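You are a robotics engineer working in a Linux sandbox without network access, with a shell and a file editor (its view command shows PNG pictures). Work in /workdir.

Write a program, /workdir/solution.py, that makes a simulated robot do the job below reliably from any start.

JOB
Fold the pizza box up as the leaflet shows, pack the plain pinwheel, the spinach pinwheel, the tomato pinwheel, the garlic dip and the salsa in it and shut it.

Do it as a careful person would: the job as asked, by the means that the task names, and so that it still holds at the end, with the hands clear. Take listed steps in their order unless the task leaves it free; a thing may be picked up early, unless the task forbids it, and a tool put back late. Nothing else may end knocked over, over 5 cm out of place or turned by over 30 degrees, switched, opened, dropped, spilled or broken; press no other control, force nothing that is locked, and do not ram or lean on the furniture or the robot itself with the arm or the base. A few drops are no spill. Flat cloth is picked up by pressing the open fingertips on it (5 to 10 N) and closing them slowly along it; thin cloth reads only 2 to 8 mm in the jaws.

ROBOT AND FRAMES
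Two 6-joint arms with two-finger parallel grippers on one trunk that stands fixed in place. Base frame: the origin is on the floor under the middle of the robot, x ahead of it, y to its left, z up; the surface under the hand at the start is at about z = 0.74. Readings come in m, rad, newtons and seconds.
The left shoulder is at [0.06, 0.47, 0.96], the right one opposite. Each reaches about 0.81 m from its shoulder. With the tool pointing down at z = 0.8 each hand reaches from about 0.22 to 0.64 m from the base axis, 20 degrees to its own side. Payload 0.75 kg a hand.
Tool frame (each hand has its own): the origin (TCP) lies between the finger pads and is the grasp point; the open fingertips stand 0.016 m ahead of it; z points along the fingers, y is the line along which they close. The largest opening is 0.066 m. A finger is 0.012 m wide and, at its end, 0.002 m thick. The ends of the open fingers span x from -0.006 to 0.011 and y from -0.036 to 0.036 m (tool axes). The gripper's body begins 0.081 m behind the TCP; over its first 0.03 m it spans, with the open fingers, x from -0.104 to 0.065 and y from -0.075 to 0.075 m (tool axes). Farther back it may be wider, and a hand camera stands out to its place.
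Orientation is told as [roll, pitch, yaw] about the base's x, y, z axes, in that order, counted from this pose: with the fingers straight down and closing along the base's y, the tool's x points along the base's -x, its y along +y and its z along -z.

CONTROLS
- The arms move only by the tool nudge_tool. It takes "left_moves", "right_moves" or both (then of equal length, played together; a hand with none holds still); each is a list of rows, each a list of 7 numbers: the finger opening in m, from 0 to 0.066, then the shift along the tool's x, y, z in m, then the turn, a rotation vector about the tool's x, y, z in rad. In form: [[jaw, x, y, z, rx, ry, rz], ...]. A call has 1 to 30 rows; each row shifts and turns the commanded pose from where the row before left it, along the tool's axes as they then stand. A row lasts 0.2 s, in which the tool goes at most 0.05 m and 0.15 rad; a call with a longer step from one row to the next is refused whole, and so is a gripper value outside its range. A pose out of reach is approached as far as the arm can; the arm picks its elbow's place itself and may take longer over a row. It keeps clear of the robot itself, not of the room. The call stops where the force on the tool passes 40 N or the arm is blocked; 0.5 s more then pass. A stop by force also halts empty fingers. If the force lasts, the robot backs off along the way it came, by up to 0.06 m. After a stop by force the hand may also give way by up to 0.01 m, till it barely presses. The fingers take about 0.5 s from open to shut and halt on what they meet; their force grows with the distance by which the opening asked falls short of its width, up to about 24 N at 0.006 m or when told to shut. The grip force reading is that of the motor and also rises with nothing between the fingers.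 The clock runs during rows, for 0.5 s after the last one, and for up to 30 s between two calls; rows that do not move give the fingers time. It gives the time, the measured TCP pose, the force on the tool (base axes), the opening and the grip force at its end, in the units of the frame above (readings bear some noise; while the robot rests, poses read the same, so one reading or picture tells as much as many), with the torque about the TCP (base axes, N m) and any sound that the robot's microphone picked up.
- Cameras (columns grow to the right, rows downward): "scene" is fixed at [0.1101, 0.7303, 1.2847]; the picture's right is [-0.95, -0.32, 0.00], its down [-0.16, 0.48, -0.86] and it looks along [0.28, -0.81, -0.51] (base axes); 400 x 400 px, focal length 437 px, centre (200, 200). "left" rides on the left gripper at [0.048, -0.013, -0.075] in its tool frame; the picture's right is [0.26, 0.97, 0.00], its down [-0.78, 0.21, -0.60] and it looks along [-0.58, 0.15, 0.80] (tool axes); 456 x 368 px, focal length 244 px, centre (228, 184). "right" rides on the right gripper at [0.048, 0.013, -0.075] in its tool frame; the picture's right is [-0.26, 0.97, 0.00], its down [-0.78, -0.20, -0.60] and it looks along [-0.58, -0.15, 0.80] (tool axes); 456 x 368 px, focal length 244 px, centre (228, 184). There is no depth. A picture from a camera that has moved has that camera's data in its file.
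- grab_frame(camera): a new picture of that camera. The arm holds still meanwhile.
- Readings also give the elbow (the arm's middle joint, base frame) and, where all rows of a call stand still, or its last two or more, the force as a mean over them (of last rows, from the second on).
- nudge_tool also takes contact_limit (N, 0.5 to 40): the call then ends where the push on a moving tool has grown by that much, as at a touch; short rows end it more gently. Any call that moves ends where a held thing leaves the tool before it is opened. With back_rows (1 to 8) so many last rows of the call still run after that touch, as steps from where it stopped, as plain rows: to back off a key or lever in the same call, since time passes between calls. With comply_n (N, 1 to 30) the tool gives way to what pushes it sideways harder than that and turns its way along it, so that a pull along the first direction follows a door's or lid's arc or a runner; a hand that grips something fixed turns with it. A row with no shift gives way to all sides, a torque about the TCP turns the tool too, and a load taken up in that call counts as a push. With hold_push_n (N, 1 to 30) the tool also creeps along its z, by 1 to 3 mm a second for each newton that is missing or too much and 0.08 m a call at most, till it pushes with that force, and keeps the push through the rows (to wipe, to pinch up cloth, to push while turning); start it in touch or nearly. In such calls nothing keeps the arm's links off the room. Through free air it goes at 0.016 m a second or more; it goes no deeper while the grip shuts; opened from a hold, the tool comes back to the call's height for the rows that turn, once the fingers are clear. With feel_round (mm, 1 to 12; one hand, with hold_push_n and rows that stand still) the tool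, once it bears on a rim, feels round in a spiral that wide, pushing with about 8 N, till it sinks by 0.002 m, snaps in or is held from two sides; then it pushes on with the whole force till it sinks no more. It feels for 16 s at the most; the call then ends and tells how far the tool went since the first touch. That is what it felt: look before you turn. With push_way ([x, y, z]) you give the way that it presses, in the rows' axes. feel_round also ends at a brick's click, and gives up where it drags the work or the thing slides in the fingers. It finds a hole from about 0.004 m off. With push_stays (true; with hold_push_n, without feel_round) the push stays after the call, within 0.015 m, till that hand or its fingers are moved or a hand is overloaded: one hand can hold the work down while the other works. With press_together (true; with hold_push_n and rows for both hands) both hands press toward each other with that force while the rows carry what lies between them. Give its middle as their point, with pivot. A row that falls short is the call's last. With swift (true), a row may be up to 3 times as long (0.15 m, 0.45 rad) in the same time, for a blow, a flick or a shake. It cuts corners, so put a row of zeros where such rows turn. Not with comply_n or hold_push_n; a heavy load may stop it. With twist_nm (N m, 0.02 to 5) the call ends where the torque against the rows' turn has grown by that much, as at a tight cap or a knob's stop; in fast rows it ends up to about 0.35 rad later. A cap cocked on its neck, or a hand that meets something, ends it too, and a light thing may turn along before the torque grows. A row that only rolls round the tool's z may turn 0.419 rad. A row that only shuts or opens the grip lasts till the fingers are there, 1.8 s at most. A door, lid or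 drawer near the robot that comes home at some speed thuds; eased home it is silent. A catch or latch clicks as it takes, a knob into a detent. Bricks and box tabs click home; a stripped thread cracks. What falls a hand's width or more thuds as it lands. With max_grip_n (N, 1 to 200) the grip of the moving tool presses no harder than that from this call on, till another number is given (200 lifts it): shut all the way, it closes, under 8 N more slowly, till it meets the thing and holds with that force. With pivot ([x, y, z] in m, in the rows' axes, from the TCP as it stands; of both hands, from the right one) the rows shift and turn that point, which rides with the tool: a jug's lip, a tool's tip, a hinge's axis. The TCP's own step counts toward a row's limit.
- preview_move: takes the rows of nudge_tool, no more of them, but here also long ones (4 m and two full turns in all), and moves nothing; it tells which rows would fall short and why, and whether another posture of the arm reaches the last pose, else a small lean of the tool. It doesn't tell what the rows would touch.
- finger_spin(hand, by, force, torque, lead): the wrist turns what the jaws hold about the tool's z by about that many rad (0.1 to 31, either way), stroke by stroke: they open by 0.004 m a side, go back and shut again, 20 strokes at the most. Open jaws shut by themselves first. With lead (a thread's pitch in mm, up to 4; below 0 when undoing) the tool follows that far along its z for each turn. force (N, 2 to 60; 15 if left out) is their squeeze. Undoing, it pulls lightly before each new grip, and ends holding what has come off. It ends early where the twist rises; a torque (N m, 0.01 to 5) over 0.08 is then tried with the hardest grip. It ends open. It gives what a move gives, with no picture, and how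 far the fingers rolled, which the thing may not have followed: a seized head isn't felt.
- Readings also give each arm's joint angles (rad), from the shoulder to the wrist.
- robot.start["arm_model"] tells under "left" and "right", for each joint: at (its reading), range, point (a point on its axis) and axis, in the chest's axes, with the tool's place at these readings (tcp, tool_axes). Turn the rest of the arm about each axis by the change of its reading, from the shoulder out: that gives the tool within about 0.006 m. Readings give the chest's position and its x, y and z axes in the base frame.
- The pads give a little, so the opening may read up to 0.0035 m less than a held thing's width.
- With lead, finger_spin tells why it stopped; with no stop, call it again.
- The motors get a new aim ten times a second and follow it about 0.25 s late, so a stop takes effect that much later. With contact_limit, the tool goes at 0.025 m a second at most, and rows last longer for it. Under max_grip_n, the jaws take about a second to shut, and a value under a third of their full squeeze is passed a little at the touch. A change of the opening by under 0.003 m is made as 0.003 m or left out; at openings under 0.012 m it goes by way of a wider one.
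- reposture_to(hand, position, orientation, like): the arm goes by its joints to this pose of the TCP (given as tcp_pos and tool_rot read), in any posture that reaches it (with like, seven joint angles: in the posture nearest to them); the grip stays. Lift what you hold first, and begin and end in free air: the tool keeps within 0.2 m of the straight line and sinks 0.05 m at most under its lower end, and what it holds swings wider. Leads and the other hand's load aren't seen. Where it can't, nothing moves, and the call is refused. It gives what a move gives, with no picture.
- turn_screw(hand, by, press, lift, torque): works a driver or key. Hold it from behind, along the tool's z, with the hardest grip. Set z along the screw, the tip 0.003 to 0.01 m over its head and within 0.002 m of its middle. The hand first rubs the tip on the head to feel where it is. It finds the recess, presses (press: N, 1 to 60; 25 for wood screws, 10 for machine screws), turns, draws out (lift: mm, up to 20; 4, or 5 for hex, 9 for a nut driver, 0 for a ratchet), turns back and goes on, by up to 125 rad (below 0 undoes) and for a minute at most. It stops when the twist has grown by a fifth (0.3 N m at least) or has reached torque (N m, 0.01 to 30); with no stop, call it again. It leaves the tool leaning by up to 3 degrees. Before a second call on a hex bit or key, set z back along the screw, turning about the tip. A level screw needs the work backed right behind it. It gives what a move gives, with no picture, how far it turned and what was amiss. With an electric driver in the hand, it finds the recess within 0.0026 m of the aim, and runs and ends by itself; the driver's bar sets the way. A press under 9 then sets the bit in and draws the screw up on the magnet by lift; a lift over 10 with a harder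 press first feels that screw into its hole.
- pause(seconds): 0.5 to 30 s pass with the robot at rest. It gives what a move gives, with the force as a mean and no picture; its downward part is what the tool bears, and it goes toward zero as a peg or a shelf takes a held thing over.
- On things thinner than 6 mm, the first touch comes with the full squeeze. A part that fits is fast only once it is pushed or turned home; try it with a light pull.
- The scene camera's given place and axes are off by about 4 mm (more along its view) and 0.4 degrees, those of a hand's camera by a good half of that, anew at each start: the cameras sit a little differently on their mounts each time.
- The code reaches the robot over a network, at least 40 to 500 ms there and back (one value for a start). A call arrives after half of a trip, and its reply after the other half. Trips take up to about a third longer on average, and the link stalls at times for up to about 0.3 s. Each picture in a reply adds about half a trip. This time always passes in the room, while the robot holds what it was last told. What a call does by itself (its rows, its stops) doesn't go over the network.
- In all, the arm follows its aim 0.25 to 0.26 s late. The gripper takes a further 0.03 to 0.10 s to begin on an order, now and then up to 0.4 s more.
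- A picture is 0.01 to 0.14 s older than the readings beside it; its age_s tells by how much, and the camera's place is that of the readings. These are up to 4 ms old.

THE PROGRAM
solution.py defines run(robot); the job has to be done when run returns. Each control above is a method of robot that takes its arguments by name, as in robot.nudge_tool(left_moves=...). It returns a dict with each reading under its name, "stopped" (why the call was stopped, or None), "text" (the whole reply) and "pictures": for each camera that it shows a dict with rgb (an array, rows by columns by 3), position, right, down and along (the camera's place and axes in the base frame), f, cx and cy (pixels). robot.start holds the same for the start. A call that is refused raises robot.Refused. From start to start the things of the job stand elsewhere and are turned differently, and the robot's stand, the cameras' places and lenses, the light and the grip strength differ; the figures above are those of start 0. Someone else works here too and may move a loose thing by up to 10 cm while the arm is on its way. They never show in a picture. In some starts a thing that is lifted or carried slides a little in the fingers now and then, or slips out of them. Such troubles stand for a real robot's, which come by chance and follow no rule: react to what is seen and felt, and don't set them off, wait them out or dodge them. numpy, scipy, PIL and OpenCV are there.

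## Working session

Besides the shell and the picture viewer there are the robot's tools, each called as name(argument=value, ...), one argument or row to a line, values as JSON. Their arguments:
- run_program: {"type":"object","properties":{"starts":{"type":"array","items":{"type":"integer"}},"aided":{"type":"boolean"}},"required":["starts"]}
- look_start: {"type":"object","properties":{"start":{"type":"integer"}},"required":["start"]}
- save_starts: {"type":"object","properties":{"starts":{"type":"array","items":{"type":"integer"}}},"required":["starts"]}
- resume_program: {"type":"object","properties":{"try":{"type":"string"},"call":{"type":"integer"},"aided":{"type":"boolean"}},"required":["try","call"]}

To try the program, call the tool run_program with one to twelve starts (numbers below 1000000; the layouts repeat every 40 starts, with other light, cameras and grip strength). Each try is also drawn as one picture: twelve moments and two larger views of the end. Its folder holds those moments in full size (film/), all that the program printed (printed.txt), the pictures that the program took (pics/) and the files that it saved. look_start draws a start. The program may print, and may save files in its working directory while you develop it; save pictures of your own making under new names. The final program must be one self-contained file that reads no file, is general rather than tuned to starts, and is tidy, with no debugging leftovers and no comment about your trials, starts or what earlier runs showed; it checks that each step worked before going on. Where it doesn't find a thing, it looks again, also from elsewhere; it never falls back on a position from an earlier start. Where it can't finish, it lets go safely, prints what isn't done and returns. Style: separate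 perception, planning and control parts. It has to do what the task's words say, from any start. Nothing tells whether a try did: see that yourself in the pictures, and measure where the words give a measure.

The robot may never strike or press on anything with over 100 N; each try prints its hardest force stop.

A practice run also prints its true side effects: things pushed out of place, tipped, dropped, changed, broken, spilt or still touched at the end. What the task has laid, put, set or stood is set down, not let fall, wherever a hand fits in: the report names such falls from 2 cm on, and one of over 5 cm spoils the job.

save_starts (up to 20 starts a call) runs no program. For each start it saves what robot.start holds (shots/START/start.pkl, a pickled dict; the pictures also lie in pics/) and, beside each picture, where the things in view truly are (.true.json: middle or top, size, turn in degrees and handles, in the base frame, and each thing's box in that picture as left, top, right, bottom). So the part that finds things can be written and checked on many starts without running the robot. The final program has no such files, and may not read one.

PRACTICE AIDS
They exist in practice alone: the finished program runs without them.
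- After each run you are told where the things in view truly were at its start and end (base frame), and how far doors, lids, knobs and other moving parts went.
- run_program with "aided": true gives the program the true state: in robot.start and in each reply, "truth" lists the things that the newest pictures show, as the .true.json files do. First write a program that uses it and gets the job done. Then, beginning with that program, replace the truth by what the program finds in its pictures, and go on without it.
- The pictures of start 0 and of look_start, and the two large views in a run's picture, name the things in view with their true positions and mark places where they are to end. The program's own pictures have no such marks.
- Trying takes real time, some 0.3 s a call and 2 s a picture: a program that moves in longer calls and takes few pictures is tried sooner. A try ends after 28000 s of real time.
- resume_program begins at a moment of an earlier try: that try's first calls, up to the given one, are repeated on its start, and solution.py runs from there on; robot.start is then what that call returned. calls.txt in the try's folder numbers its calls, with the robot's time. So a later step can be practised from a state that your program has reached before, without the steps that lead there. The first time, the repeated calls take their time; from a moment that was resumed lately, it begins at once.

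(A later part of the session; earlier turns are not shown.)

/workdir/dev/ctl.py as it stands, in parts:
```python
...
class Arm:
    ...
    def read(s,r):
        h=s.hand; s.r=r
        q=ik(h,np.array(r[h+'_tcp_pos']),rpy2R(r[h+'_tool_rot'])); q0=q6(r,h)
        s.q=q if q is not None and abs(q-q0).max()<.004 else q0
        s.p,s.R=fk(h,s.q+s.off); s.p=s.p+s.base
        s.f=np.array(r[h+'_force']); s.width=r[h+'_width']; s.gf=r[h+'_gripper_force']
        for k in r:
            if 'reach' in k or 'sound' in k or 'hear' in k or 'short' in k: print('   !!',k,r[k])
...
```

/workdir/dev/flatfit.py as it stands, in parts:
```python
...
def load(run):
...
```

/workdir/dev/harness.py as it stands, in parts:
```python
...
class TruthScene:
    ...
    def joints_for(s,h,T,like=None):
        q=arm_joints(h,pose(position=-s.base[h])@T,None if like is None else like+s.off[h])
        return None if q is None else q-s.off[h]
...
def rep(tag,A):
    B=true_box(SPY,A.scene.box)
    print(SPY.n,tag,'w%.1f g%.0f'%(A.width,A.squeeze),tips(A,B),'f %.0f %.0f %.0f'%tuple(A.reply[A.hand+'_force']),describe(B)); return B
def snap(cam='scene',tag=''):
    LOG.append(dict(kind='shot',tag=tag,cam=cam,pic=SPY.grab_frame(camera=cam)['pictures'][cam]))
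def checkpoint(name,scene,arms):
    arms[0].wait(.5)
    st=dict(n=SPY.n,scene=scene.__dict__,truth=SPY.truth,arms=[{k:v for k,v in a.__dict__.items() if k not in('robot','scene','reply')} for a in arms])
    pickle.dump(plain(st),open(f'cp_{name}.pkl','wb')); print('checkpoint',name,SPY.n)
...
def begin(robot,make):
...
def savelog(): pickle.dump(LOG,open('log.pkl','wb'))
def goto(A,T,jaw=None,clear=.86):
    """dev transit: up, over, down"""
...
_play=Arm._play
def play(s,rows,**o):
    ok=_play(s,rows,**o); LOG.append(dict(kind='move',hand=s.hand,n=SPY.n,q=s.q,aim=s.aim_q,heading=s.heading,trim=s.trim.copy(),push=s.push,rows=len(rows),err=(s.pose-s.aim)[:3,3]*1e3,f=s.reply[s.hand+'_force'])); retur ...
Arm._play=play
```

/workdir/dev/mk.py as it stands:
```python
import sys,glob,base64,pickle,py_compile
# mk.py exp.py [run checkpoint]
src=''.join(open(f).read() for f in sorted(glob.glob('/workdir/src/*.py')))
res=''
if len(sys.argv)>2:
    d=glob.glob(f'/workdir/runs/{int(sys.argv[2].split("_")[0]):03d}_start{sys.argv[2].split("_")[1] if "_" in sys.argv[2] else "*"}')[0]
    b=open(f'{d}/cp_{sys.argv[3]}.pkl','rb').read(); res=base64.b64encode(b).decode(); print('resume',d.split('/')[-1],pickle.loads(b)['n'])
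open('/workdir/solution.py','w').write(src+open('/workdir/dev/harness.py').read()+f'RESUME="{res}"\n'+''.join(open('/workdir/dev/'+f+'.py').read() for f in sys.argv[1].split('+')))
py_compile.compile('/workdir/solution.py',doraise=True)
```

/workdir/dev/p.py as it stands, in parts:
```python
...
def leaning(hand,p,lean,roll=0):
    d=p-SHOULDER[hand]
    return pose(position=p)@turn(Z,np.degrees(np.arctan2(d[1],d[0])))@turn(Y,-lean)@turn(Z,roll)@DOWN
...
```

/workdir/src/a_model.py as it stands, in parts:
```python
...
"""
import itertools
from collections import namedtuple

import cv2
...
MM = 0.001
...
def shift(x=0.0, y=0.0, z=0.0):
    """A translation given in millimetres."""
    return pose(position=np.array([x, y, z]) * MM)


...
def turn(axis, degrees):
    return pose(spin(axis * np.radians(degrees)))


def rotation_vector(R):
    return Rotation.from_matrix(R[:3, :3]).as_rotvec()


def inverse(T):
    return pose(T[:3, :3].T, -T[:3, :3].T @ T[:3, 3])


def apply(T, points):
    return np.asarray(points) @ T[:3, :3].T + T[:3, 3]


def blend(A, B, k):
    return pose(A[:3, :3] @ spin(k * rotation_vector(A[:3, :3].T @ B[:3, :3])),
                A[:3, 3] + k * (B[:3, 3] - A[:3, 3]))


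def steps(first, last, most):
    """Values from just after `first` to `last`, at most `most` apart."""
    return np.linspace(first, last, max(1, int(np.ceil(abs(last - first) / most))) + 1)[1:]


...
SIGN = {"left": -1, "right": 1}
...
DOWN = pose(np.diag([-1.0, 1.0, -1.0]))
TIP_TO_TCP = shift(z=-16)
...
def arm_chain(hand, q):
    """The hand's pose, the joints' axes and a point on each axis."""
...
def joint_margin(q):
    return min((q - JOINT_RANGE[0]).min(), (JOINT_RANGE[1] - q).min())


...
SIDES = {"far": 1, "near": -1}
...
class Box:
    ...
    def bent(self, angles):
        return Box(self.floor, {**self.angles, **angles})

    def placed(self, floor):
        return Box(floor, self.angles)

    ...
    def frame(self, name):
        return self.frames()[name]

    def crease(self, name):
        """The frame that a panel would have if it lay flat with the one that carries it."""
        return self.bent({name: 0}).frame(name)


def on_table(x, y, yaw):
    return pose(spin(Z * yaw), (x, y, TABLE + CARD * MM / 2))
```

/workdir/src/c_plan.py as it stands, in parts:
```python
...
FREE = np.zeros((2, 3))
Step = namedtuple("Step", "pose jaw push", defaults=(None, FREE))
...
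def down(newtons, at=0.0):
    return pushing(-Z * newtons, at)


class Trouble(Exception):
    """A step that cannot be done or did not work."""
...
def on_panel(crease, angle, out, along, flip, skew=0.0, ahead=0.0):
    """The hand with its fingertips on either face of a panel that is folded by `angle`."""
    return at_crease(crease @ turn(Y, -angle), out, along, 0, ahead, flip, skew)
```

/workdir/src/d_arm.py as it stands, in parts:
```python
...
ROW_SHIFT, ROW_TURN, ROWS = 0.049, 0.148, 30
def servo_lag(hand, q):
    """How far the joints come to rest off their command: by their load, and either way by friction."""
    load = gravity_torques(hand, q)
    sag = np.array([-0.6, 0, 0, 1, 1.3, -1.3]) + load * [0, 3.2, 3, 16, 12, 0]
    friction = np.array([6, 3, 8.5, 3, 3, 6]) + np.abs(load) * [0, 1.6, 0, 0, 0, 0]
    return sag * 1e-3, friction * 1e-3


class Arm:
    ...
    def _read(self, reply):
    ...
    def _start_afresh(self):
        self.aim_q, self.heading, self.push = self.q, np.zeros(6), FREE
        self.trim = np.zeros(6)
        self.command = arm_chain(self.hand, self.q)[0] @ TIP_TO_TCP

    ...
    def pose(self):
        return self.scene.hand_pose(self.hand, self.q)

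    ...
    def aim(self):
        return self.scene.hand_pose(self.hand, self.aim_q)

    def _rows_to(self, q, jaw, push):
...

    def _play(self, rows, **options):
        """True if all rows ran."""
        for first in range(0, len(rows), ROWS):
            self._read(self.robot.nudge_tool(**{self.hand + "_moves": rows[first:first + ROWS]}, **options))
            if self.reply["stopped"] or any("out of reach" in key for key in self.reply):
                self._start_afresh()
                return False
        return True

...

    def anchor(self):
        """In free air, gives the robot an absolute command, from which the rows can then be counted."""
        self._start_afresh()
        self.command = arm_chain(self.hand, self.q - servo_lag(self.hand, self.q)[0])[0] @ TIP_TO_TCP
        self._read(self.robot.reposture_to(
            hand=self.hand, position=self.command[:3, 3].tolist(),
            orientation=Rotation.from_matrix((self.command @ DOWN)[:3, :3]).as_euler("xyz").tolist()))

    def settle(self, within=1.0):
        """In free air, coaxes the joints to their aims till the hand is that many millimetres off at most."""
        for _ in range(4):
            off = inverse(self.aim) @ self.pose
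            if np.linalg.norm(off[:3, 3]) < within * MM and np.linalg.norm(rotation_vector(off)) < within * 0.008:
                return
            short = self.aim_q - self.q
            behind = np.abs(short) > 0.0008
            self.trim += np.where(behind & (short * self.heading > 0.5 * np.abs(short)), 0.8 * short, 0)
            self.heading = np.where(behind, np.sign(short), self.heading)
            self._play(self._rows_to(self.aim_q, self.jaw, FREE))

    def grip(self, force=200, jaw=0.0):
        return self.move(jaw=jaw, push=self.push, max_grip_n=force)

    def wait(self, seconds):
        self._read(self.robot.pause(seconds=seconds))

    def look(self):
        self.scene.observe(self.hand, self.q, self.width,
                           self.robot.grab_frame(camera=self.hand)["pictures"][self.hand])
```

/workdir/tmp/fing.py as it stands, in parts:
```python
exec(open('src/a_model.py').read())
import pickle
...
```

View /workdir/start0/pics/000_scene.png

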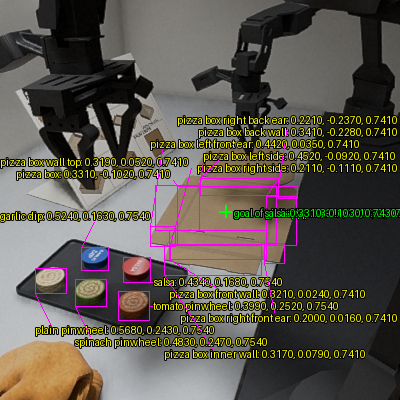

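```bash
cd /workdir && ls tmp pics runs/036_start9 && cat runs/036_start9/printed.txt | head -80
```

```text
pics:

runs/036_start9:
calls.txt
cp_a.pkl
cp_b.pkl
film
film.png
log.pkl
pics
printed.txt
solution.py

tmp:
a.py
b.py
c.py
err.py
err2.py
fing.py
fit0.pkl
fit3.pkl
fit9.pkl
lay.py
leaf.pkl
leaf.py
m.png
m2.png
mean.npy
piv.py
piv2.py
rect.py
s0.png
scenes.png
servo.py
servo2.py
tri.py
11 lean w60.0 g5 (122 -138 41.4) (122 -92 3.6) f -5 -8 18 [399 -230 -17.6d] FBE=47
17 under w30.0 g0 (126 -140 6.0) (126 -117 25.2) f -8 -0 4 [398 -228 -17.1d] FBE=20
19 pinch w2.0 g33 (125 -129 30.7) f 4 -0 1 [399 -225 -17.0d] FBE=46 NBE=1
20 slid w1.8 g33 (125 -129 31.6) f -10 -1 6 [394 -206 -0.5d] FBE=46 NBE=1
21 rot w2.0 g33 (95 -129 43.2) f 4 0 3 [394 -204 -0.7d] FS=43 FBE=46 NBE=1
24 open w24.8 g0 (112 -165 58.5) (106 -146 74.4) f 8 -0 -5 [393 -204 -1.3d] FS=18 FBE=24 NBE=1
31 lean w44.5 g7 (129 -51 33.0) (95 -49 4.0) f 1 -1 16 [386 -203 -2.6d] FS=56 FBE=24
39 lean w41.8 g6 (126 -50 31.0) (94 -49 3.9) f 3 0 13 [380 -203 -2.6d] FS=64 FBE=24
   STOP 46 stopped in row 10 (right hand): the held thing left the tool; the commanded pose is now the measured one
46 fold w15.0 g3 (109 -50 2.8) (94 -50 2.5) f 5 1 0 [378 -203 -2.5d] FS=70 FBE=24
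   STOP 47 stopped in row 3 (right hand): the held thing left the tool; the commanded pose is now the measured one
48 pinch w3.7 g5 (95 -50 3.8) f 0 0 -4 [387 -200 -2.3d z24 r0 p-9] FS=74 FBE=24
49 over w3.7 g5 (94 -50 4.7) f 6 4 -3 [377 -198 -2.7d z25 r0 p-10] BW=-1 L=1 FS=97 FBE=23 NS=2
50 over w2.5 g33 (92 -50 5.3) f 2 3 4 [372 -199 -2.6d z23 r-1 p-8] BW=-10 L=9 FS=115 FBE=24 NS=1
51 over w2.5 g33 (92 -50 4.4) f 1 2 10 [367 -197 -2.7d z18 r0 p-9] BW=2 FS=135 FFE=-1 FBE=-2 NS=8
55 open w29.7 g0 (106 -49 88.3) (77 -49 87.7) f 0 0 -4 [388 -201 -2.3d] FS=80 FFE=-1 FBE=6 NS=1
checkpoint a 56
64 lean w31.8 g0 (-125 -123 26.5) (-125 -98 6.0) f -3 -5 3 [391 -202 -3.7d] FS=80 FBE=6 NBE=6 NWi=1
73 lean w57.3 g3 (-124 -139 38.3) (-123 -95 0.7) f -3 -11 13 [393 -203 -4.8d] FS=80 FBE=6 NBE=49 NWi=1
79 under w30.2 g1 (-121 -145 8.1) (-122 -122 27.8) f -4 -2 4 [396 -192 -5.8d] FS=80 FBE=6 NBE=22 NWi=1
81 pinch w1.8 g32 (-122 -132 29.3) f 4 2 -1 [395 -189 -5.8d z3 r-1 p0] BW=-1 FS=80 FBE=6 NBE=45 NWi=1
82 slid w1.8 g33 (-123 -132 29.2) f -5 1 2 [393 -200 -0.9d z3 r-1 p0] BW=-1 FS=80 FBE=6 NBE=45 NWi=1
83 rot w2.0 g33 (-97 -132 38.9) f -5 -0 4 [391 -200 -0.0d z4 r-0 p3] FS=80 FBE=6 NS=37 NBE=46 NWi=1
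86 open w24.8 g0 (-109 -167 61.1) (-104 -149 77.5) f -2 2 -6 [391 -200 -0.5d] FS=80 FBE=6 NS=15 NBE=23 NWi=1
95 lean w44.0 g4 (-99 -31 2.1) (-133 -31 30.4) f -8 -3 3 [405 -201 0.2d] FS=80 FBE=6 NS=57 NFE=1 NBE=23 NWi=1
105 lean w41.8 g8 (-99 -30 2.6) (-130 -31 29.7) f -9 -3 11 [419 -201 -0.2d] FS=80 FBE=6 NS=64 NFE=1 NBE=23 NWi=1
112 fold w16.0 g0 (-98 -31 0.9) (-114 -31 1.1) f -10 -5 17 [427 -199 -0.5d] FS=79 FBE=6 NS=70 NBE=23 NWi=1
   STOP 113 stopped in row 3 (right hand): the held thing left the tool; the commanded pose is now the measured one
114 pinch w2.2 g22 (-99 -31 1.8) f 0 -1 -4 [428 -197 -0.7d z18 r-0 p9] BW=2 FS=79 FBE=6 NS=76 NBE=23 NWi=1
115 over w2.5 g23 (-99 -31 4.1) f -8 -5 4 [436 -197 -0.3d z20 r-0 p10] BW=-1 FS=79 FBE=6 NS=97 NBE=22 NWi=1
116 over w3.0 g24 (-98 -31 4.4) f -10 -4 7 [443 -197 -0.3d z21 r-1 p9] BW=-8 FS=79 FBE=6 NS=112 NBE=23 NWi=1
117 over w3.7 g9 (-96 -31 5.2) f -11 -4 5 [446 -196 -0.0d z14 r0 p8] BW=2 FS=79 FBE=6 NS=133 NBE=-2 NWi=1
121 open w29.5 g0 (-82 -31 84.2) (-111 -31 83.7) f -0 -1 -4 [423 -196 -0.2d] FS=79 FBE=6 NS=79 NBE=6 NWi=1
checkpoint b 122
Traceback (most recent call last):
  File "solution.py", line 578, in run
    fold_ear(S,A,'far front ear',-1)
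    ~~~~~~~~^^^^^^^^^^^^^^^^^^^^^^^^
  File "solution.py", line 550, in fold_ear
    goto(A,P(a0,70),40); A.look(); C=S.box.crease(name); a0=S.box.angles[name]
    ~~~~^^^^^^^^^^^^^^^
  File "solution.py", line 493, in goto
    q=A.scene.joints_for(A.hand,T); assert q is not None,'unreachable'
                                           ^^^^^^^^^^^^^
AssertionError: unreachable
```

View /workdir/runs/036_start9/film.png

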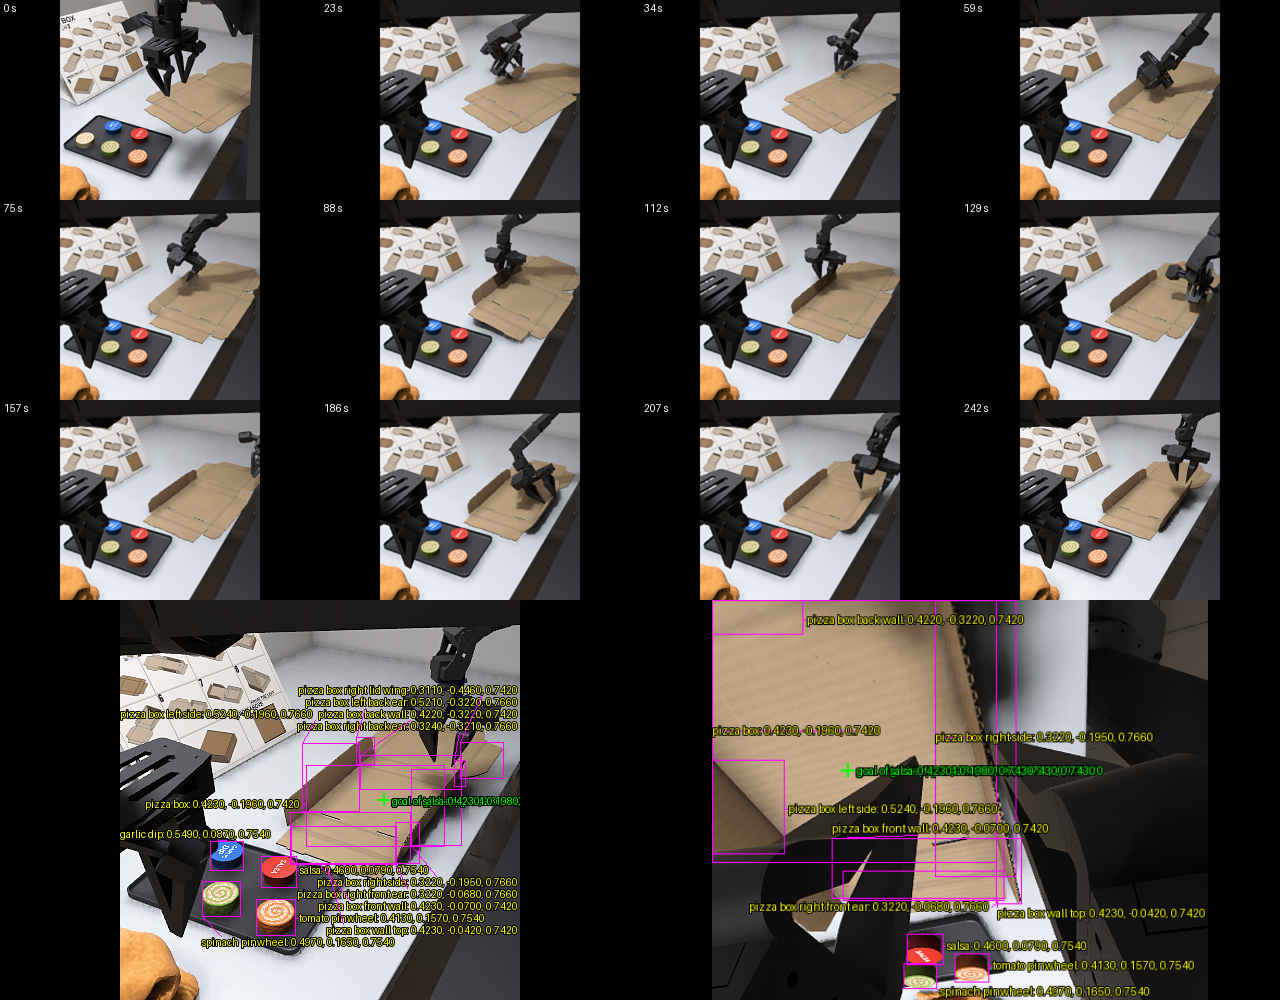

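```bash
cd /workdir && cat tmp/rect.py | head -30; ls runs/00[2-5]*/pics | head -100; python3 -c "
import json
for t in json.load(open('shots/9/pics/000_scene.true.json'))['things'] if isinstance(json.load(open('shots/9/pics/000_scene.true.json')),dict) else json.load(open('shots/9/pics/000_scene.true.json')): print(t)
" | cut -c1-420
```

```text
import sys; sys.path.insert(0,'dev')
from kin import *
import pickle,cv2
from PIL import Image
L=pickle.load(open('runs/005_start0/log.pkl','rb'))
S=[l for l in L if l['kind']=='shot']
c0=np.array([0.331,-0.102,0.743]);B=rz(np.radians(5))
res=0.001
V,U=np.meshgrid(np.arange(-0.42,0.24,res),np.arange(-0.18,0.18,res))
P=c0+np.stack([U,V,0*U],-1)@B.T
out=[]
for s in S[:8]:
    c=s['pic']; D=P-c['position']; z=D@c['along']
    x=(D@c['right']/z*c['f']+c['cx']).astype('f4'); y=(D@c['down']/z*c['f']+c['cy']).astype('f4'); x[z<0]=-1
    im=cv2.remap(c['rgb'],x,y,cv2.INTER_CUBIC)
    for u in(-.0965,.0965): cv2.line(im,(0,int((u+.18)/res)),(700,int((u+.18)/res)),(0,255,0),1)
    for v in(-.1015,.1015): cv2.line(im,(int((v+.42)/res),0),(int((v+.42)/res),400),(0,255,0),1)
    out.append(im)
Image.fromarray(np.vstack([np.hstack(out[i:i+2]) for i in range(0,8,2)])).save('tmp/m.png')
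runs/002_start1/pics:
000_left.json
000_left.png
000_right.json
000_right.png
000_scene.json
000_scene.png

runs/003_start0/pics:
000_left.json
000_left.png
000_right.json
000_right.png
000_scene.json
000_scene.png
002_right.json
002_right.png
004_right.json
004_right.png
006_right.json
006_right.png
009_right.json
009_right.png
011_right.json
011_right.png

runs/004_start0/pics:
000_left.json
000_left.png
000_right.json
000_right.png
000_scene.json
000_scene.png
003_right.json
003_right.png
006_right.json
006_right.png
010_right.json
010_right.png
013_right.json
013_right.png
016_right.json
016_right.png
020_right.json
020_right.png
023_right.json
023_right.png
026_right.json
026_right.png
030_right.json
030_right.png
033_right.json
033_right.png
037_right.json
037_right.png

runs/005_start0/pics:
000_left.json
000_left.png
000_right.json
000_right.png
000_scene.json
000_scene.png
006_right.json
006_right.png
010_right.json
010_right.png
015_right.json
015_right.png
020_right.json
020_right.png
025_right.json
025_right.png
030_right.json
030_right.png
034_right.json
034_right.png
039_right.json
039_right.png
044_right.json
044_right.png
049_right.json
049_right.png
054_right.json
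054_right.png
059_right.json
059_right.png
064_right.json
064_right.png
069_right.json
069_right.png
074_right.json
074_right.png
079_right.json
079_right.png
084_right.json
084_right.png
089_right.json
089_right.png
094_right.json
{'name': 'pizza box', 'centre': [0.393, -0.234, 0.741], 'size': [0.193, 0.203, 0.003], 'yaw': 164.0, 'tilt': 0, 'foot_top_z': [0.74, 0.743], 'box': [208, 160, 362, 240]}
{'name': 'plain pinwheel', 'centre': [0.582, 0.172, 0.754], 'size': [0.05, 0.05, 0.02], 'yaw': -85.0, 'tilt': 0, 'foot_top_z': [0.744, 0.764], 'box': [32, 265, 70, 297]}
{'name': 'pizza box inside', 'top': [0.393, -0.235, 0.743], 'size': [0.166, 0.166], 'yaw': 164.0}
{'name': 'spinach pinwheel', 'centre': [0.497, 0.165, 0.754], 'size': [0.05, 0.05, 0.02], 'yaw': -15.0, 'tilt': 0, 'foot_top_z': [0.744, 0.764], 'box': [82, 281, 120, 316]}
{'name': 'tomato pinwheel', 'centre': [0.413, 0.157, 0.754], 'size': [0.05, 0.05, 0.02], 'yaw': 55.0, 'tilt': 0, 'foot_top_z': [0.744, 0.764], 'box': [136, 299, 175, 335]}
{'name': 'garlic dip', 'centre': [0.549, 0.087, 0.754], 'size': [0.049, 0.049, 0.02], 'yaw': 95.0, 'tilt': 0, 'foot_top_z': [0.744, 0.764], 'box': [89, 241, 123, 270]}
{'name': 'salsa', 'centre': [0.46, 0.079, 0.754], 'size': [0.049, 0.049, 0.02], 'yaw': 95.0, 'tilt': 0, 'foot_top_z': [0.744, 0.764], 'box': [141, 256, 176, 287]}
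{'name': 'black serving tray', 'centre': [0.501, 0.124, 0.746], 'size': [0.17, 0.27, 0.012], 'yaw': 95.0, 'tilt': 0, 'foot_top_z': [0.74, 0.752], 'box': [7, 230, 225, 356]}
{'name': 'pizza box right front ear', 'centre': [0.311, -0.079, 0.741], 'handles': [[0.321, -0.058, 0.741]], 'moves': 'turns', 'axis': [0.96, -0.27, 0.0], 'pivot': [0.302, -0.107, 0.741], 'now': -0.0, 'shut_open': [90.0, 0.0], 'box': [273, 240, 319, 267]}
{'name': 'pizza box inner wall', 'centre': [0.442, -0.059, 0.741], 'handles': [[0.446, -0.043, 0.741]], 'moves': 'turns', 'axis': [0.96, -0.27, 0.0], 'pivot': [0.436, -0.082, 0.741], 'now': 0.0, 'shut_open': [90.0, 0.0], 'box': [168, 207, 270, 267]}
{'name': 'pizza box right side', 'centre': [0.277, -0.201, 0.741], 'moves': 'turns', 'axis': [0.27, 0.96, 0.0], 'pivot': [0.3, -0.208, 0.741], 'now': 0.0, 'shut_open': [90.0, 0.0], 'box': [295, 195, 380, 253]}
{'name': 'pizza box wall top', 'centre': [0.435, -0.085, 0.741], 'moves': 'turns', 'axis': [0.96, -0.27, 0.0], 'pivot': [0.434, -0.089, 0.741], 'now': -0.0, 'shut_open': [90.0, 0.0], 'box': [188, 206, 272, 254]}
{'name': 'pizza box front wall', 'centre': [0.427, -0.112, 0.741], 'moves': 'turns', 'axis': [0.96, -0.27, 0.0], 'pivot': [0.421, -0.136, 0.741], 'now': -0.0, 'shut_open': [90.0, 0.0], 'box': [188, 196, 294, 254]}
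{'name': 'small orange t-shirt', 'centre': [0.472, 0.368, 0.772], 'corners': [[0.373, 0.403, 0.742], [0.543, 0.269, 0.743], [0.573, 0.317, 0.744], [0.425, 0.486, 0.748]], 'top_z': 0.851, 'own_corners': [[0.551, 0.373, 0.741], [0.479, 0.365, 0.741], [0.423, 0.467, 0.741], [0.527, 0.291, 0.741]], 'lies_open': 0.2, 'neck': [0.388, 0.391, 0.745], 'box': [0, 327, 79, 400]}
{'name': 'pizza box right back ear', 'centre': [0.243, -0.323, 0.741], 'handles': [[0.242, -0.344, 0.741]], 'moves': 'turns', 'axis': [-0.96, 0.27, 0.0], 'pivot': [0.25, -0.296, 0.741], 'now': 0.0, 'shut_open': [90.0, 0.0], 'box': [363, 185, 381, 203]}
{'name': 'pizza box back wall', 'centre': [0.36, -0.355, 0.741], 'moves': 'turns', 'axis': [-0.96, 0.27, 0.0], 'pivot': [0.366, -0.332, 0.741], 'now': -0.0, 'shut_open': [90.0, 0.0], 'box': [279, 152, 376, 195]}
```

```bash
cd /workdir && python3 - <<'E'
s=open('src/d_arm.py').read()
a=s.index('    def _play(self, rows'); b=s.index('    def anchor(self)')
s=s[:a]+'''    def _play(self, marks, **options):
        """Goes through marks of (joints, jaw, push); True if it got to the last one."""
        done, rows = 0, []
        while done < len(marks) or rows:
            while done < len(marks) and len(rows) < ROWS:
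                rows += [(done, row) for row in self._rows_to(*marks[done])]
                done += 1
            batch, rows = rows[:ROWS], rows[ROWS:]
            self._read(self.robot.nudge_tool(**{self.hand + "_moves": [row for _, row in batch]}, **options))
            why = self.reply["stopped"]
            if why or any("out of reach" in key for key in self.reply):
                self._start_afresh()
                row = re.search(r"row (\\d+)", why or "")
                if not (row and "left the tool" in why):
                    return False
                done, rows = batch[min(int(row[1]), len(batch)) - 1][0], []
        return True

    def follow(self, way, pace=1.0, **options):
        """Goes straight from each step's pose to the next; `pace` 1 is 0.1 m or 25 degrees a second."""
        marks, start = [(self.aim_q, self.jaw, self.push)], self.aim
        for step in way:
            q, jaw, push = marks[-1]
            whole = inverse(start) @ step.pose
            length = max(np.linalg.norm(whole[:3, 3]) / 0.02, np.linalg.norm(rotation_vector(whole)) / 0.087)
            for k in steps(0, 1, pace / max(length, 1e-6)):
                q = self.scene.joints_for(self.hand, blend(start, step.pose, k), q)
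                if q is None:
                    raise Trouble(f"the {self.hand} hand cannot reach")
                marks.append((q, jaw if step.jaw is None else jaw + k * (step.jaw - jaw),
                              push + k * (step.push - push)))
            start = step.pose
        return self._play(marks[1:], **options)

    def move(self, target=None, jaw=None, push=FREE, **options):
        return self.follow([Step(self.aim if target is None else target, jaw, push)], **options)

    def swing(self, postures, jaw=None):
        """Goes through free air by the joints, from each posture to the next."""
        marks, start = [], self.aim_q
        self.trim = np.zeros(6)
        for posture in postures:
            travel = np.abs(posture - start) @ [0.5, 0.5, 0.4, 0.2, 0.2, 0]
            for k in steps(0, 1, min(0.045 / max(travel, 1e-6), 0.11 / max(np.abs(posture - start).max(), 1e-6))):
                marks.append((start + k * (posture - start), self.jaw if jaw is None else jaw, FREE))
            start = posture
        return self._play(marks)

'''+s[b:]
s=s.replace("self._play(self._rows_to(self.aim_q, self.jaw, FREE))","self._play([(self.aim_q, self.jaw, FREE)])")
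open('src/d_arm.py','w').write(s)
s=open('src/a_model.py').read().replace("import itertools\n","import itertools\nimport re\n"); open('src/a_model.py','w').write(s)
s=open('dev/harness.py').read()
s=s.replace("def play(s,rows,**o):\n","def play(s,rows,**o):\n    m=min(joint_margin(r[0]) for r in rows)\n    if m<.02: print('   LIMIT',np.degrees(min((r[0] for r in rows),key=joint_margin)))\n")
open('dev/harness.py','w').write(s)
E
cat >> dev/p.py <<'E'
def carry(A,S,target,pace=.8):
    T=A.aim; way=[Step(blend(S.box.floor,target,k)@inverse(S.box.floor)@T) for k in steps(0,1,.1)]
    A.follow(way,pace=pace); S.box=S.box.placed(target)
def ear_pose(B,name,a,flip,h=4,out=36):
    s=SIDES[name.split()[0]]; up=s*(1 if 'back' in name else -1)
    return on_panel(B.crease(name),a,out,up*h,flip,90*up)
def roll_ear(S,A,name,flip,top=145,hold=2):
    P=lambda a,h=4: ear_pose(S.box,name,a,flip,h)
    goto(A,P(S.box.angles[name],70),40); A.look(); a0=S.box.angles[name]
    A.follow([Step(P(a0,35)),Step(P(a0))]); A.grip(); rep('pinch',A)
    A.follow([Step(P(a)) for a in steps(a0,top,8)],pace=1.7); A.wait(hold); rep('over',A)
    A.follow([Step(P(a)) for a in steps(top,85,8)],pace=1.7)
def let_go(A,jaw=25,back=60):
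    A.move(jaw=jaw); A.move(A.aim@shift(z=-back),pace=1.5); rep('open',A)
def pitch(S,A,name,top,hold=10):
    C=S.box.crease(name); T=A.aim
    Q=lambda a: C@turn(Y,a)@inverse(C)@T
    for a0,a1 in ((0,30),(30,top)):
        A.follow([Step(Q(a)) for a in steps(a0,a1,5)]); rep('pitch',A)
    snap(); A.wait(hold)
    A.follow([Step(Q(a)) for a in steps(top,0,5)]); rep('back',A)
E
cat > dev/f6.py <<'E'
def run(robot):
    S,A,L=begin(robot,lambda spy:TruthScene(spy,9))
    try:
        A.look()
        P=lambda out: on_panel(S.box.crease('near side'),S.box.angles['near side'],out,-20,-1)
        goto(A,P(80),30); A.move(P(30)); A.grip(); carry(A,S,on_table(.35,-.25,0)); let_go(A)
        roll_ear(S,A,'far front ear',-1); let_go(A)
        roll_ear(S,A,'near front ear',-1)
        pitch(S,A,'front wall',58)
        carry(A,S,on_table(.35,-.21,0)); let_go(A); A.look(); snap()
        checkpoint('c',S,[A,L])
    finally: savelog()
E
python3 dev/mk.py p+f6 36 b
```

```text
resume 036_start9 122
```

resume_program(
  try="036_start9",
  call=122,
  aided=true,
)

```text
start 9: the program ran to its end; ended at 315 s after 35 calls; force stops 0; side effects: none; picture: runs/037_start9/film.png
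truly, at the start (base frame, m): pizza box middle [0.393, -0.234, 0.741], turned 164.0 degrees; plain pinwheel middle [0.582, 0.172, 0.754], turned -85.0 degrees; pizza box inside top [0.393, -0.235, 0.743], turned 164.0 degrees; spinach pinwheel middle [0.497, 0.165, 0.754], turned -15.0 degrees; tomato pinwheel middle [0.413, 0.157, 0.754], turned 55.0 degrees; garlic dip middle [0.549, 0.087, 0.754], turned 95.0 degrees; salsa middle [0.46, 0.079, 0.754], turned 95.0 degrees; black serving tray middle [0.501, 0.124, 0.746], turned 95.0 degrees; pizza box right front ear middle [0.311, -0.079, 0.741], turned to -0.0 degrees (shut 90.0, open 0.0); pizza box inner wall middle [0.442, -0.059, 0.741], turned to 0.0 degrees (shut 90.0, open 0.0); pizza box right side middle [0.277, -0.201, 0.741], turned to 0.0 degrees (shut 90.0, open 0.0); pizza box wall top middle [0.435, -0.085, 0.741], turned to -0.0 degrees (shut 90.0, open 0.0); pizza box front wall middle [0.427, -0.112, 0.741], turned to -0.0 degrees (shut 90.0, open 0.0); small orange t-shirt middle [0.472, 0.368, 0.772], its own corners (two of the hem, then the upper outer ends) [[0.551, 0.373, 0.741], [0.479, 0.365, 0.741], [0.423, 0.467, 0.741], [0.527, 0.291, 0.741]], the middle of its top edge [0.388, 0.391, 0.745], 20% lying open; pizza box right back ear middle [0.243, -0.323, 0.741], turned to 0.0 degrees (shut 90.0, open 0.0); pizza box back wall middle [0.36, -0.355, 0.741], turned to -0.0 degrees (shut 90.0, open 0.0)
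truly, at the end (base frame, m): pizza box middle [0.33, -0.234, 0.742], turned 164.0 degrees; plain pinwheel middle [0.582, 0.172, 0.754], turned -85.0 degrees; pizza box inside top [0.329, -0.236, 0.743], turned 164.0 degrees; spinach pinwheel middle [0.497, 0.165, 0.754], turned -15.0 degrees; tomato pinwheel middle [0.413, 0.157, 0.754], turned 55.0 degrees; garlic dip middle [0.549, 0.087, 0.754], turned 95.0 degrees; salsa middle [0.46, 0.079, 0.754], turned 95.0 degrees; pizza box right front ear middle [0.286, -0.108, 0.773], turned to 68.7 degrees (shut 90.0, open 0.0); pizza box right side middle [0.23, -0.205, 0.765], turned to 72.5 degrees (shut 90.0, open 0.0); pizza box front wall middle [0.365, -0.113, 0.742], turned to 0.9 degrees (shut 90.0, open 0.0); pizza box wall top middle [0.373, -0.086, 0.742], turned to 1.2 degrees (shut 90.0, open 0.0); pizza box inner wall middle [0.381, -0.06, 0.744], turned to 0.7 degrees (shut 90.0, open 0.0); pizza box left front ear middle [0.429, -0.155, 0.771], turned to 78.0 degrees (shut 90.0, open 0.0); pizza box left side middle [0.427, -0.263, 0.766], turned to 79.0 degrees (shut 90.0, open 0.0); pizza box back wall middle [0.294, -0.355, 0.741], turned to -0.0 degrees (shut 90.0, open 0.0); small orange t-shirt middle [0.472, 0.368, 0.772], its own corners (two of the hem, then the upper outer ends) [[0.551, 0.373, 0.741], [0.479, 0.365, 0.741], [0.423, 0.467, 0.741], [0.527, 0.291, 0.741]], the middle of its top edge [0.388, 0.391, 0.745], 20% lying open
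truly, parts that move: pizza box right front ear turns from 90 (shut) to 0 (open) degrees: -0 at the start, -0.8 to 141 on the way, 68.7 at the end; pizza box inner wall turns from 90 (shut) to 0 (open) degrees: 0 at the start, 0 to 0.7 on the way, 0.7 at the end; pizza box right side turns from 90 (shut) to 0 (open) degrees: 0 at the start, -0.8 to 133.6 on the way, 72.5 at the end; pizza box wall top turns from 90 (shut) to 0 (open) degrees: -0 at the start, -0.9 to 1.2 on the way, 1.2 at the end; pizza box front wall turns from 90 (shut) to 0 (open) degrees: -0 at the start, -0 to 9 on the way, 0.9 at the end; pizza box right back ear turns from 90 (shut) to 0 (open) degrees: 0 at the start, -2 to 49 on the way, 27.1 at the end; pizza box back wall turns from 90 (shut) to 0 (open) degrees: -0 at the start, -10.5 to 2.2 on the way, -0 at the end; pizza box left front ear turns from 90 (shut) to 0 (open) degrees: -0 at the start, -2.2 to 140.8 on the way, 78 at the end
129 open w24.8 g0 (-107 20 97.2) (-132 20 92.2) f 0 -1 -6 [358 -248 0.2d] FS=79 FFE=-1 FBE=6 NS=79 NBE=6 NWi=1
134 pinch w1.8 g33 (103 136 39.1) f -9 -8 2 [358 -248 -0.0d] FS=78 FBE=6 NS=79 NBE=6 NWi=1
136 over w1.8 g33 (76 67 43.2) f -9 -7 2 [372 -250 4.7d] FS=81 FFE=141 FBE=6 NS=79 NBE=6 NWi=1
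139 open w24.8 g0 (72 88 106.1) (76 113 105.9) f -1 -1 -3 [371 -251 4.8d] FS=79 FFE=78 FBE=6 NS=79 NBE=6 NWi=1
143 pinch w1.8 g33 (-108 136 35.7) f 0 0 2 [376 -252 3.9d] FS=79 FFE=78 FBE=6 NS=78 NBE=6 NWi=1
145 over w2.0 g34 (-81 65 40.1) f 5 5 -3 [369 -250 1.3d z1 r1 p0] FS=79 FFE=78 FBE=6 NS=80 NFE=141 NBE=6 NWi=1
147 pitch w3.5 g33 (-81 120 44.5) f -4 -11 4 [318 -283 -25.3d z14 r-8 p-0] FW=8 WT=1 BW=-6 FS=79 FFE=78 FBE=6 NS=71 NFE=52 NBE=22 NWi=1
148 pitch w6.7 g32 (-90 124 46.9) (-92 128 41.6) f -8 -17 18 [319 -280 -25.9d z16 r-9 p0] FW=9 WT=1 BW=-10 FS=79 FFE=78 FBE=6 NS=65 NFE=39 NBE=27 NWi=1
151 back w2.5 g33 (-81 115 48.8) f 4 8 -0 [336 -288 -20.2d] WT=1 FS=79 FFE=78 FBE=6 NS=69 NFE=61 NBE=6 NWi=1
154 open w25.0 g0 (-86 95 104.3) (-95 118 104.1) f 0 -1 -4 [330 -234 -16.4d] WT=1 FS=79 FFE=78 FBE=6 NS=72 NFE=69 NBE=6 NWi=1
checkpoint c 157
```

```bash
cd /workdir
python3 - <<'E'
s=open('src/d_arm.py').read()
s=s.replace('''        self.trim = np.zeros(6)
        self.command = arm_chain(self.hand, self.q)[0] @ TIP_TO_TCP
''','''        self.trim, self.anchored = np.zeros(6), False
        self.command = arm_chain(self.hand, self.q - servo_lag(self.hand, self.q)[0])[0] @ TIP_TO_TCP
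''')
a=s.index('    def anchor(self)'); b=s.index('    def settle(')
s=s[:a]+'''    def anchor(self):
        """In free air, gives the robot an absolute command, from which the rows can then be counted."""
        if self.anchored:
            return
        try:
            self._read(self.robot.reposture_to(
                hand=self.hand, position=self.command[:3, 3].tolist(), like=list(self.reply[self.hand + "_joint angles"]),
                orientation=Rotation.from_matrix((self.command @ DOWN)[:3, :3]).as_euler("xyz").tolist()))
            self.anchored = True
        except self.robot.Refused:
            pass

'''+s[b:]
open('src/d_arm.py','w').write(s)
s=open('dev/harness.py').read()
s=s.replace("    q=A.scene.joints_for(A.hand,T); assert","    A.anchor()\n    q=A.scene.joints_for(A.hand,T); assert")
open('dev/harness.py','w').write(s)
E
cat >> dev/p.py <<'E'
def upright(B,u,v,z,lean=0,skew=0,roll=0):
    """tip at box point; back leans toward +v by lean, toward +u by skew; roll 0: closing along v, D405 toward +u"""
    return B.floor@shift(u,v,z)@turn(X,-lean)@turn(Y,skew)@turn(Z,roll)@DOWN
def press(S,A,T,jaw,N=15):
    goto(A,shift(z=70)@T,jaw); A.move(shift(z=12)@T); A.move(shift(z=-10)@T,pace=.4)
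    T=A.aim; T[2,3]=A.pose[2,3]
    A.move(T,None,down(N)); rep('hold',A)
def unpress(A,up=70):
    A.move(); A.move(shift(z=up)@A.aim,pace=1.5)
def park(A):
    goto(A,pose(position=(.3,-.42*SIGN[A.hand],1.0))@DOWN,clear=.95)
def tip_forward(S,A,L,top=60,hold=10):
    P=lambda out,al=65: on_panel(S.box.crease('near side'),S.box.angles['near side'],out,al,FL,35)
    FL=-1
    goto(A,P(30)@shift(z=-70),30); A.look(); A.move(P(30)); A.grip(); rep('pinch',A)
    carry(A,S,on_table(.36,-.21,0)); rep('carried',A)
    p=apply(S.box.floor,np.array([0,128,1.3])*MM)
    press(S,L,leaning('left',p,25),12,20)
    C=S.box.crease('front wall'); T=A.aim
    Q=lambda a: C@turn(Y,a)@inverse(C)@T
    for a0,a1 in ((0,30),(30,top)):
        A.follow([Step(Q(a)) for a in steps(a0,a1,4)]); rep('pitch',A)
    snap(); A.wait(hold)
    A.follow([Step(Q(a)) for a in steps(top,25,4)]); rep('back',A)
    unpress(L,110)
    A.follow([Step(Q(a)) for a in steps(25,0,4)]); rep('back',A)
E
cat > dev/f7.py <<'E'
def run(robot):
    S,A,L=begin(robot,lambda spy:TruthScene(spy,9))
    try:
        A.anchored=False; L.anchored=True
        A.look()
        P=lambda out: on_panel(S.box.crease('near side'),S.box.angles['near side'],out,-20,-1)
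        goto(A,P(80),30); A.move(P(30)); A.grip(); carry(A,S,on_table(.35,-.22,0)); let_go(A)
        roll_ear(S,A,'far front ear',-1); let_go(A)
        roll_ear(S,A,'near front ear',-1); let_go(A)
        checkpoint('c',S,[A,L])
        tip_forward(S,A,L)
        carry(A,S,on_table(.35,-.17,0)); let_go(A); A.look(); snap()
        checkpoint('d',S,[A,L])
    finally: savelog()
E
python3 dev/mk.py p+f7 36 b
```

```text
resume 036_start9 122
```

resume_program(
  try="036_start9",
  call=122,
  aided=true,
)

```text
start 9: the program ran to its end; ended at 349 s after 53 calls; force stops 0; side effects: none; picture: runs/038_start9/film.png
truly, at the start (base frame, m): pizza box middle [0.393, -0.234, 0.741], turned 164.0 degrees; plain pinwheel middle [0.582, 0.172, 0.754], turned -85.0 degrees; pizza box inside top [0.393, -0.235, 0.743], turned 164.0 degrees; spinach pinwheel middle [0.497, 0.165, 0.754], turned -15.0 degrees; tomato pinwheel middle [0.413, 0.157, 0.754], turned 55.0 degrees; garlic dip middle [0.549, 0.087, 0.754], turned 95.0 degrees; salsa middle [0.46, 0.079, 0.754], turned 95.0 degrees; black serving tray middle [0.501, 0.124, 0.746], turned 95.0 degrees; pizza box right front ear middle [0.311, -0.079, 0.741], turned to -0.0 degrees (shut 90.0, open 0.0); pizza box inner wall middle [0.442, -0.059, 0.741], turned to 0.0 degrees (shut 90.0, open 0.0); pizza box right side middle [0.277, -0.201, 0.741], turned to 0.0 degrees (shut 90.0, open 0.0); pizza box wall top middle [0.435, -0.085, 0.741], turned to -0.0 degrees (shut 90.0, open 0.0); pizza box front wall middle [0.427, -0.112, 0.741], turned to -0.0 degrees (shut 90.0, open 0.0); small orange t-shirt middle [0.472, 0.368, 0.772], its own corners (two of the hem, then the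 upper outer ends) [[0.551, 0.373, 0.741], [0.479, 0.365, 0.741], [0.423, 0.467, 0.741], [0.527, 0.291, 0.741]], the middle of its top edge [0.388, 0.391, 0.745], 20% lying open; pizza box right back ear middle [0.243, -0.323, 0.741], turned to 0.0 degrees (shut 90.0, open 0.0); pizza box back wall middle [0.36, -0.355, 0.741], turned to -0.0 degrees (shut 90.0, open 0.0)
truly, at the end (base frame, m): pizza box middle [0.359, -0.181, 0.742], turned -179.0 degrees; plain pinwheel middle [0.582, 0.172, 0.754], turned -85.0 degrees; pizza box inside top [0.359, -0.182, 0.743], turned -179.0 degrees; spinach pinwheel middle [0.497, 0.165, 0.754], turned -15.0 degrees; tomato pinwheel middle [0.413, 0.157, 0.754], turned 55.0 degrees; garlic dip middle [0.549, 0.087, 0.754], turned 95.0 degrees; salsa middle [0.46, 0.079, 0.754], turned 95.0 degrees; pizza box right back ear middle [0.263, -0.308, 0.766], turned to 6.5 degrees (shut 90.0, open 0.0); pizza box wall top middle [0.357, -0.031, 0.763], turned to 1.2 degrees (shut 90.0, open 0.0); pizza box inner wall middle [0.356, -0.006, 0.774], turned to 0.2 degrees (shut 90.0, open 0.0); pizza box left front ear middle [0.431, -0.076, 0.772], turned to 78.8 degrees (shut 90.0, open 0.0); pizza box front wall middle [0.357, -0.057, 0.751], turned to 23.8 degrees (shut 90.0, open 0.0); pizza box right front ear middle [0.284, -0.077, 0.771], turned to 77.5 degrees (shut 90.0, open 0.0); pizza box right side middle [0.258, -0.182, 0.766], turned to 78.2 degrees (shut 90.0, open 0.0); pizza box back wall middle [0.361, -0.307, 0.742], turned to 0.0 degrees (shut 90.0, open 0.0); pizza box left side middle [0.461, -0.179, 0.766], turned to 77.6 degrees (shut 90.0, open 0.0)
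truly, parts that move: pizza box right front ear turns from 90 (shut) to 0 (open) degrees: -0 at the start, -0.5 to 140.3 on the way, 77.5 at the end; pizza box inner wall turns from 90 (shut) to 0 (open) degrees: 0 at the start, 0 to 0.2 on the way, 0.2 at the end; pizza box right side turns from 90 (shut) to 0 (open) degrees: 0 at the start, 0 to 82.2 on the way, 78.2 at the end; pizza box wall top turns from 90 (shut) to 0 (open) degrees: -0 at the start, -0.6 to 4.2 on the way, 1.2 at the end; pizza box front wall turns from 90 (shut) to 0 (open) degrees: -0 at the start, -0 to 55.8 on the way, 23.8 at the end; pizza box right back ear turns from 90 (shut) to 0 (open) degrees: 0 at the start, 0 to 6.5 on the way, 6.5 at the end; pizza box back wall turns from 90 (shut) to 0 (open) degrees: -0 at the start, -2.9 to 0.4 on the way, 0 at the end; pizza box left side turns from 90 (shut) to 0 (open) degrees: 79.3 at the start, 77.6 to 79.3 on the way, 77.6 at the end
130 open w24.8 g0 (-104 19 91.1) (-128 19 86.5) f -1 -1 -5 [353 -220 -0.1d] FS=79 FFE=-1 FBE=6 NS=79 NBE=6 NWi=1
135 pinch w1.8 g32 (101 135 31.8) f 8 7 2 [353 -220 -0.2d] FS=78 FFE=-2 FBE=6 NS=79 NBE=6 NWi=1
137 over w1.8 g33 (78 67 36.1) f -10 -6 4 [360 -220 1.8d] FS=79 FFE=143 FBE=6 NS=79 NBE=6 NWi=1
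140 open w24.8 g0 (74 88 97.2) (77 112 96.8) f -0 0 -4 [359 -221 1.8d] FS=78 FFE=80 FBE=6 NS=79 NBE=6 NWi=1
144 pinch w1.8 g33 (-106 133 27.9) f -1 2 4 [361 -222 1.4d] FS=78 FFE=80 FBE=6 NS=79 NBE=6 NWi=1
146 over w1.8 g33 (-82 68 31.8) f 4 6 -4 [354 -225 -2.7d] FS=78 FFE=80 FBE=6 NS=79 NFE=140 NBE=6 NWi=1
149 open w24.8 g0 (-77 89 96.5) (-81 114 96.2) f 0 -1 -5 [354 -226 -2.7d] FS=78 FFE=80 FBE=6 NS=79 NFE=78 NBE=6 NWi=1
checkpoint c 150
   LIMIT [  22.3   10.8  158.3  113.6   31.4 -182.6]
   !! 154 right hand out of reach, approached as f row 4 (row 4: the arm would meet the robot's body; short by 0.017 m and 0.017 ra
155 pinch w1.8 g33 (-108 -75 43.8) f 2 -0 3 [360 -226 -2.2d] FS=78 FFE=80 FBE=6 FWi=1 NS=80 NFE=78 NBE=6 NWi=1
156 carried w1.8 g33 (-108 -75 43.4) f -8 -7 12 [364 -209 0.1d] FS=78 FFE=80 FBE=6 FWi=1 NS=79 NFE=78 NBE=6 NWi=1
161 hold w11.8 g0 (-12 122 1.3) (-1 127 1.2) f 6 -13 8 [362 -204 1.5d] FS=78 FFE=80 FBE=6 FWi=1 NS=79 NFE=78 NBE=6 NWi=1
162 pitch w2.0 g34 (-107 -73 44.8) f -4 -5 -3 [359 -192 1.3d z50 r-27 p-0] FW=23 WT=4 BW=-3 FS=78 FFE=79 FBE=6 FWi=1 NS=81 NFE=78 NBE=6 NWi=1
163 pitch w2.0 g33 (-107 -71 46.4) f -5 -8 -1 [359 -156 2.0d z87 r-57 p-0] FW=56 WT=2 BW=-3 FS=78 FFE=80 FBE=6 FWi=1 NS=82 NFE=82 NBE=6 NWi=1
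166 back w1.8 g33 (-108 -73 44.0) f 5 9 -6 [361 -194 1.8d z42 r-23 p-0] FW=22 WT=2 BW=-3 L=-2 FS=78 FFE=79 FBE=6 FWi=1 NS=80 NFE=78 NBE=6 NWi=1
169 back w2.0 g33 (-106 -76 43.7) f -2 -1 15 [358 -203 2.5d] FW=24 WT=1 FS=78 FFE=79 FBE=6 FWi=1 NS=81 NFE=78 NBE=6 NWi=1
   !! 170 right hand out of reach, approached as f row 8 (row 8: the arm would meet the robot's body; short by 0.004 m and 0.0 rad)
172 open w25.0 g0 (-108 -107 90.2) (-132 -107 85.7) f 4 3 -3 [359 -181 1.0d] FW=24 WT=1 FS=78 FFE=79 FBE=6 FWi=1 NS=78 NFE=78 NBE=6 NWi=1
checkpoint d 175
```

```bash
cd /workdir
cat >> dev/p.py <<'E'
def roll_over(S,A,L,u=-15,skew=-20):
    press(S,A,upright(S.box,0,-30,1.3,-22,0,90),66,22)
    def on_inner(fw,top,r,lift=1.3):
        F=inverse(S.box.floor)@S.box.bent({'front wall':fw,'wall top':top,'inner wall':top}).frame('inner wall')
        return apply(F,np.array([r,0,-lift])*MM)[1:]/MM
    def H(p,lean,w,sk=skew): return upright(S.box,u,p[0],p[1],lean,sk,ROLL)@shift(y=w/2*(1 if ROLL==0 else -1))
    ROLL=0
    fw=S.box.angles['front wall']; w=4
    p=on_inner(fw,0,70,14); goto(L,H(p+[0,60],35,w,0),w); L.look()
    L.follow([Step(H(p,35,w,0)),Step(H(on_inner(fw,0,36,6),35,w,0))]); rep('under',L)
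    L.follow([Step(H(on_inner(a,(a-fw)/(90-fw)*15,36),35-(a-fw)/(90-fw)*10,w,skew*(a-fw)/(90-fw))) for a in steps(fw,90,6)]); rep('up',L); snap()
    L.follow([Step(H(on_inner(90,t,36),25,w+(t-15)/30*40),w+(t-15)/30*40) for t in steps(15,45,4)]); rep('flat',L); snap()
    for t0,t1 in((45,60),(60,75),(75,84),(84,90)):
        way=[]
        for t in steps(t0,t1,2.5):
            p=on_inner(90,t,34); lean=np.interp(t,[45,60,84],[25,22,0]); w=(104-p[0])/np.cos(np.radians(lean))
            way.append(Step(H(p,lean,w),w))
        L.follow(way); rep('down',L)
    L.grip(); rep('squeeze',L); snap()
    L.move(jaw=30); L.move(L.aim@shift(z=-70)); rep('open',L); L.look()
    unpress(A,100)
E
cat > dev/f8.py <<'E'
def run(robot):
    S,A,L=begin(robot,lambda spy:TruthScene(spy,9))
    try:
        roll_over(S,A,L); park(L)
        A.look(); snap(); rep('end',A)
        checkpoint('e',S,[A,L])
    finally: savelog()
E
python3 dev/mk.py p+f8 38 d
```

```text
resume 038_start9 175
```

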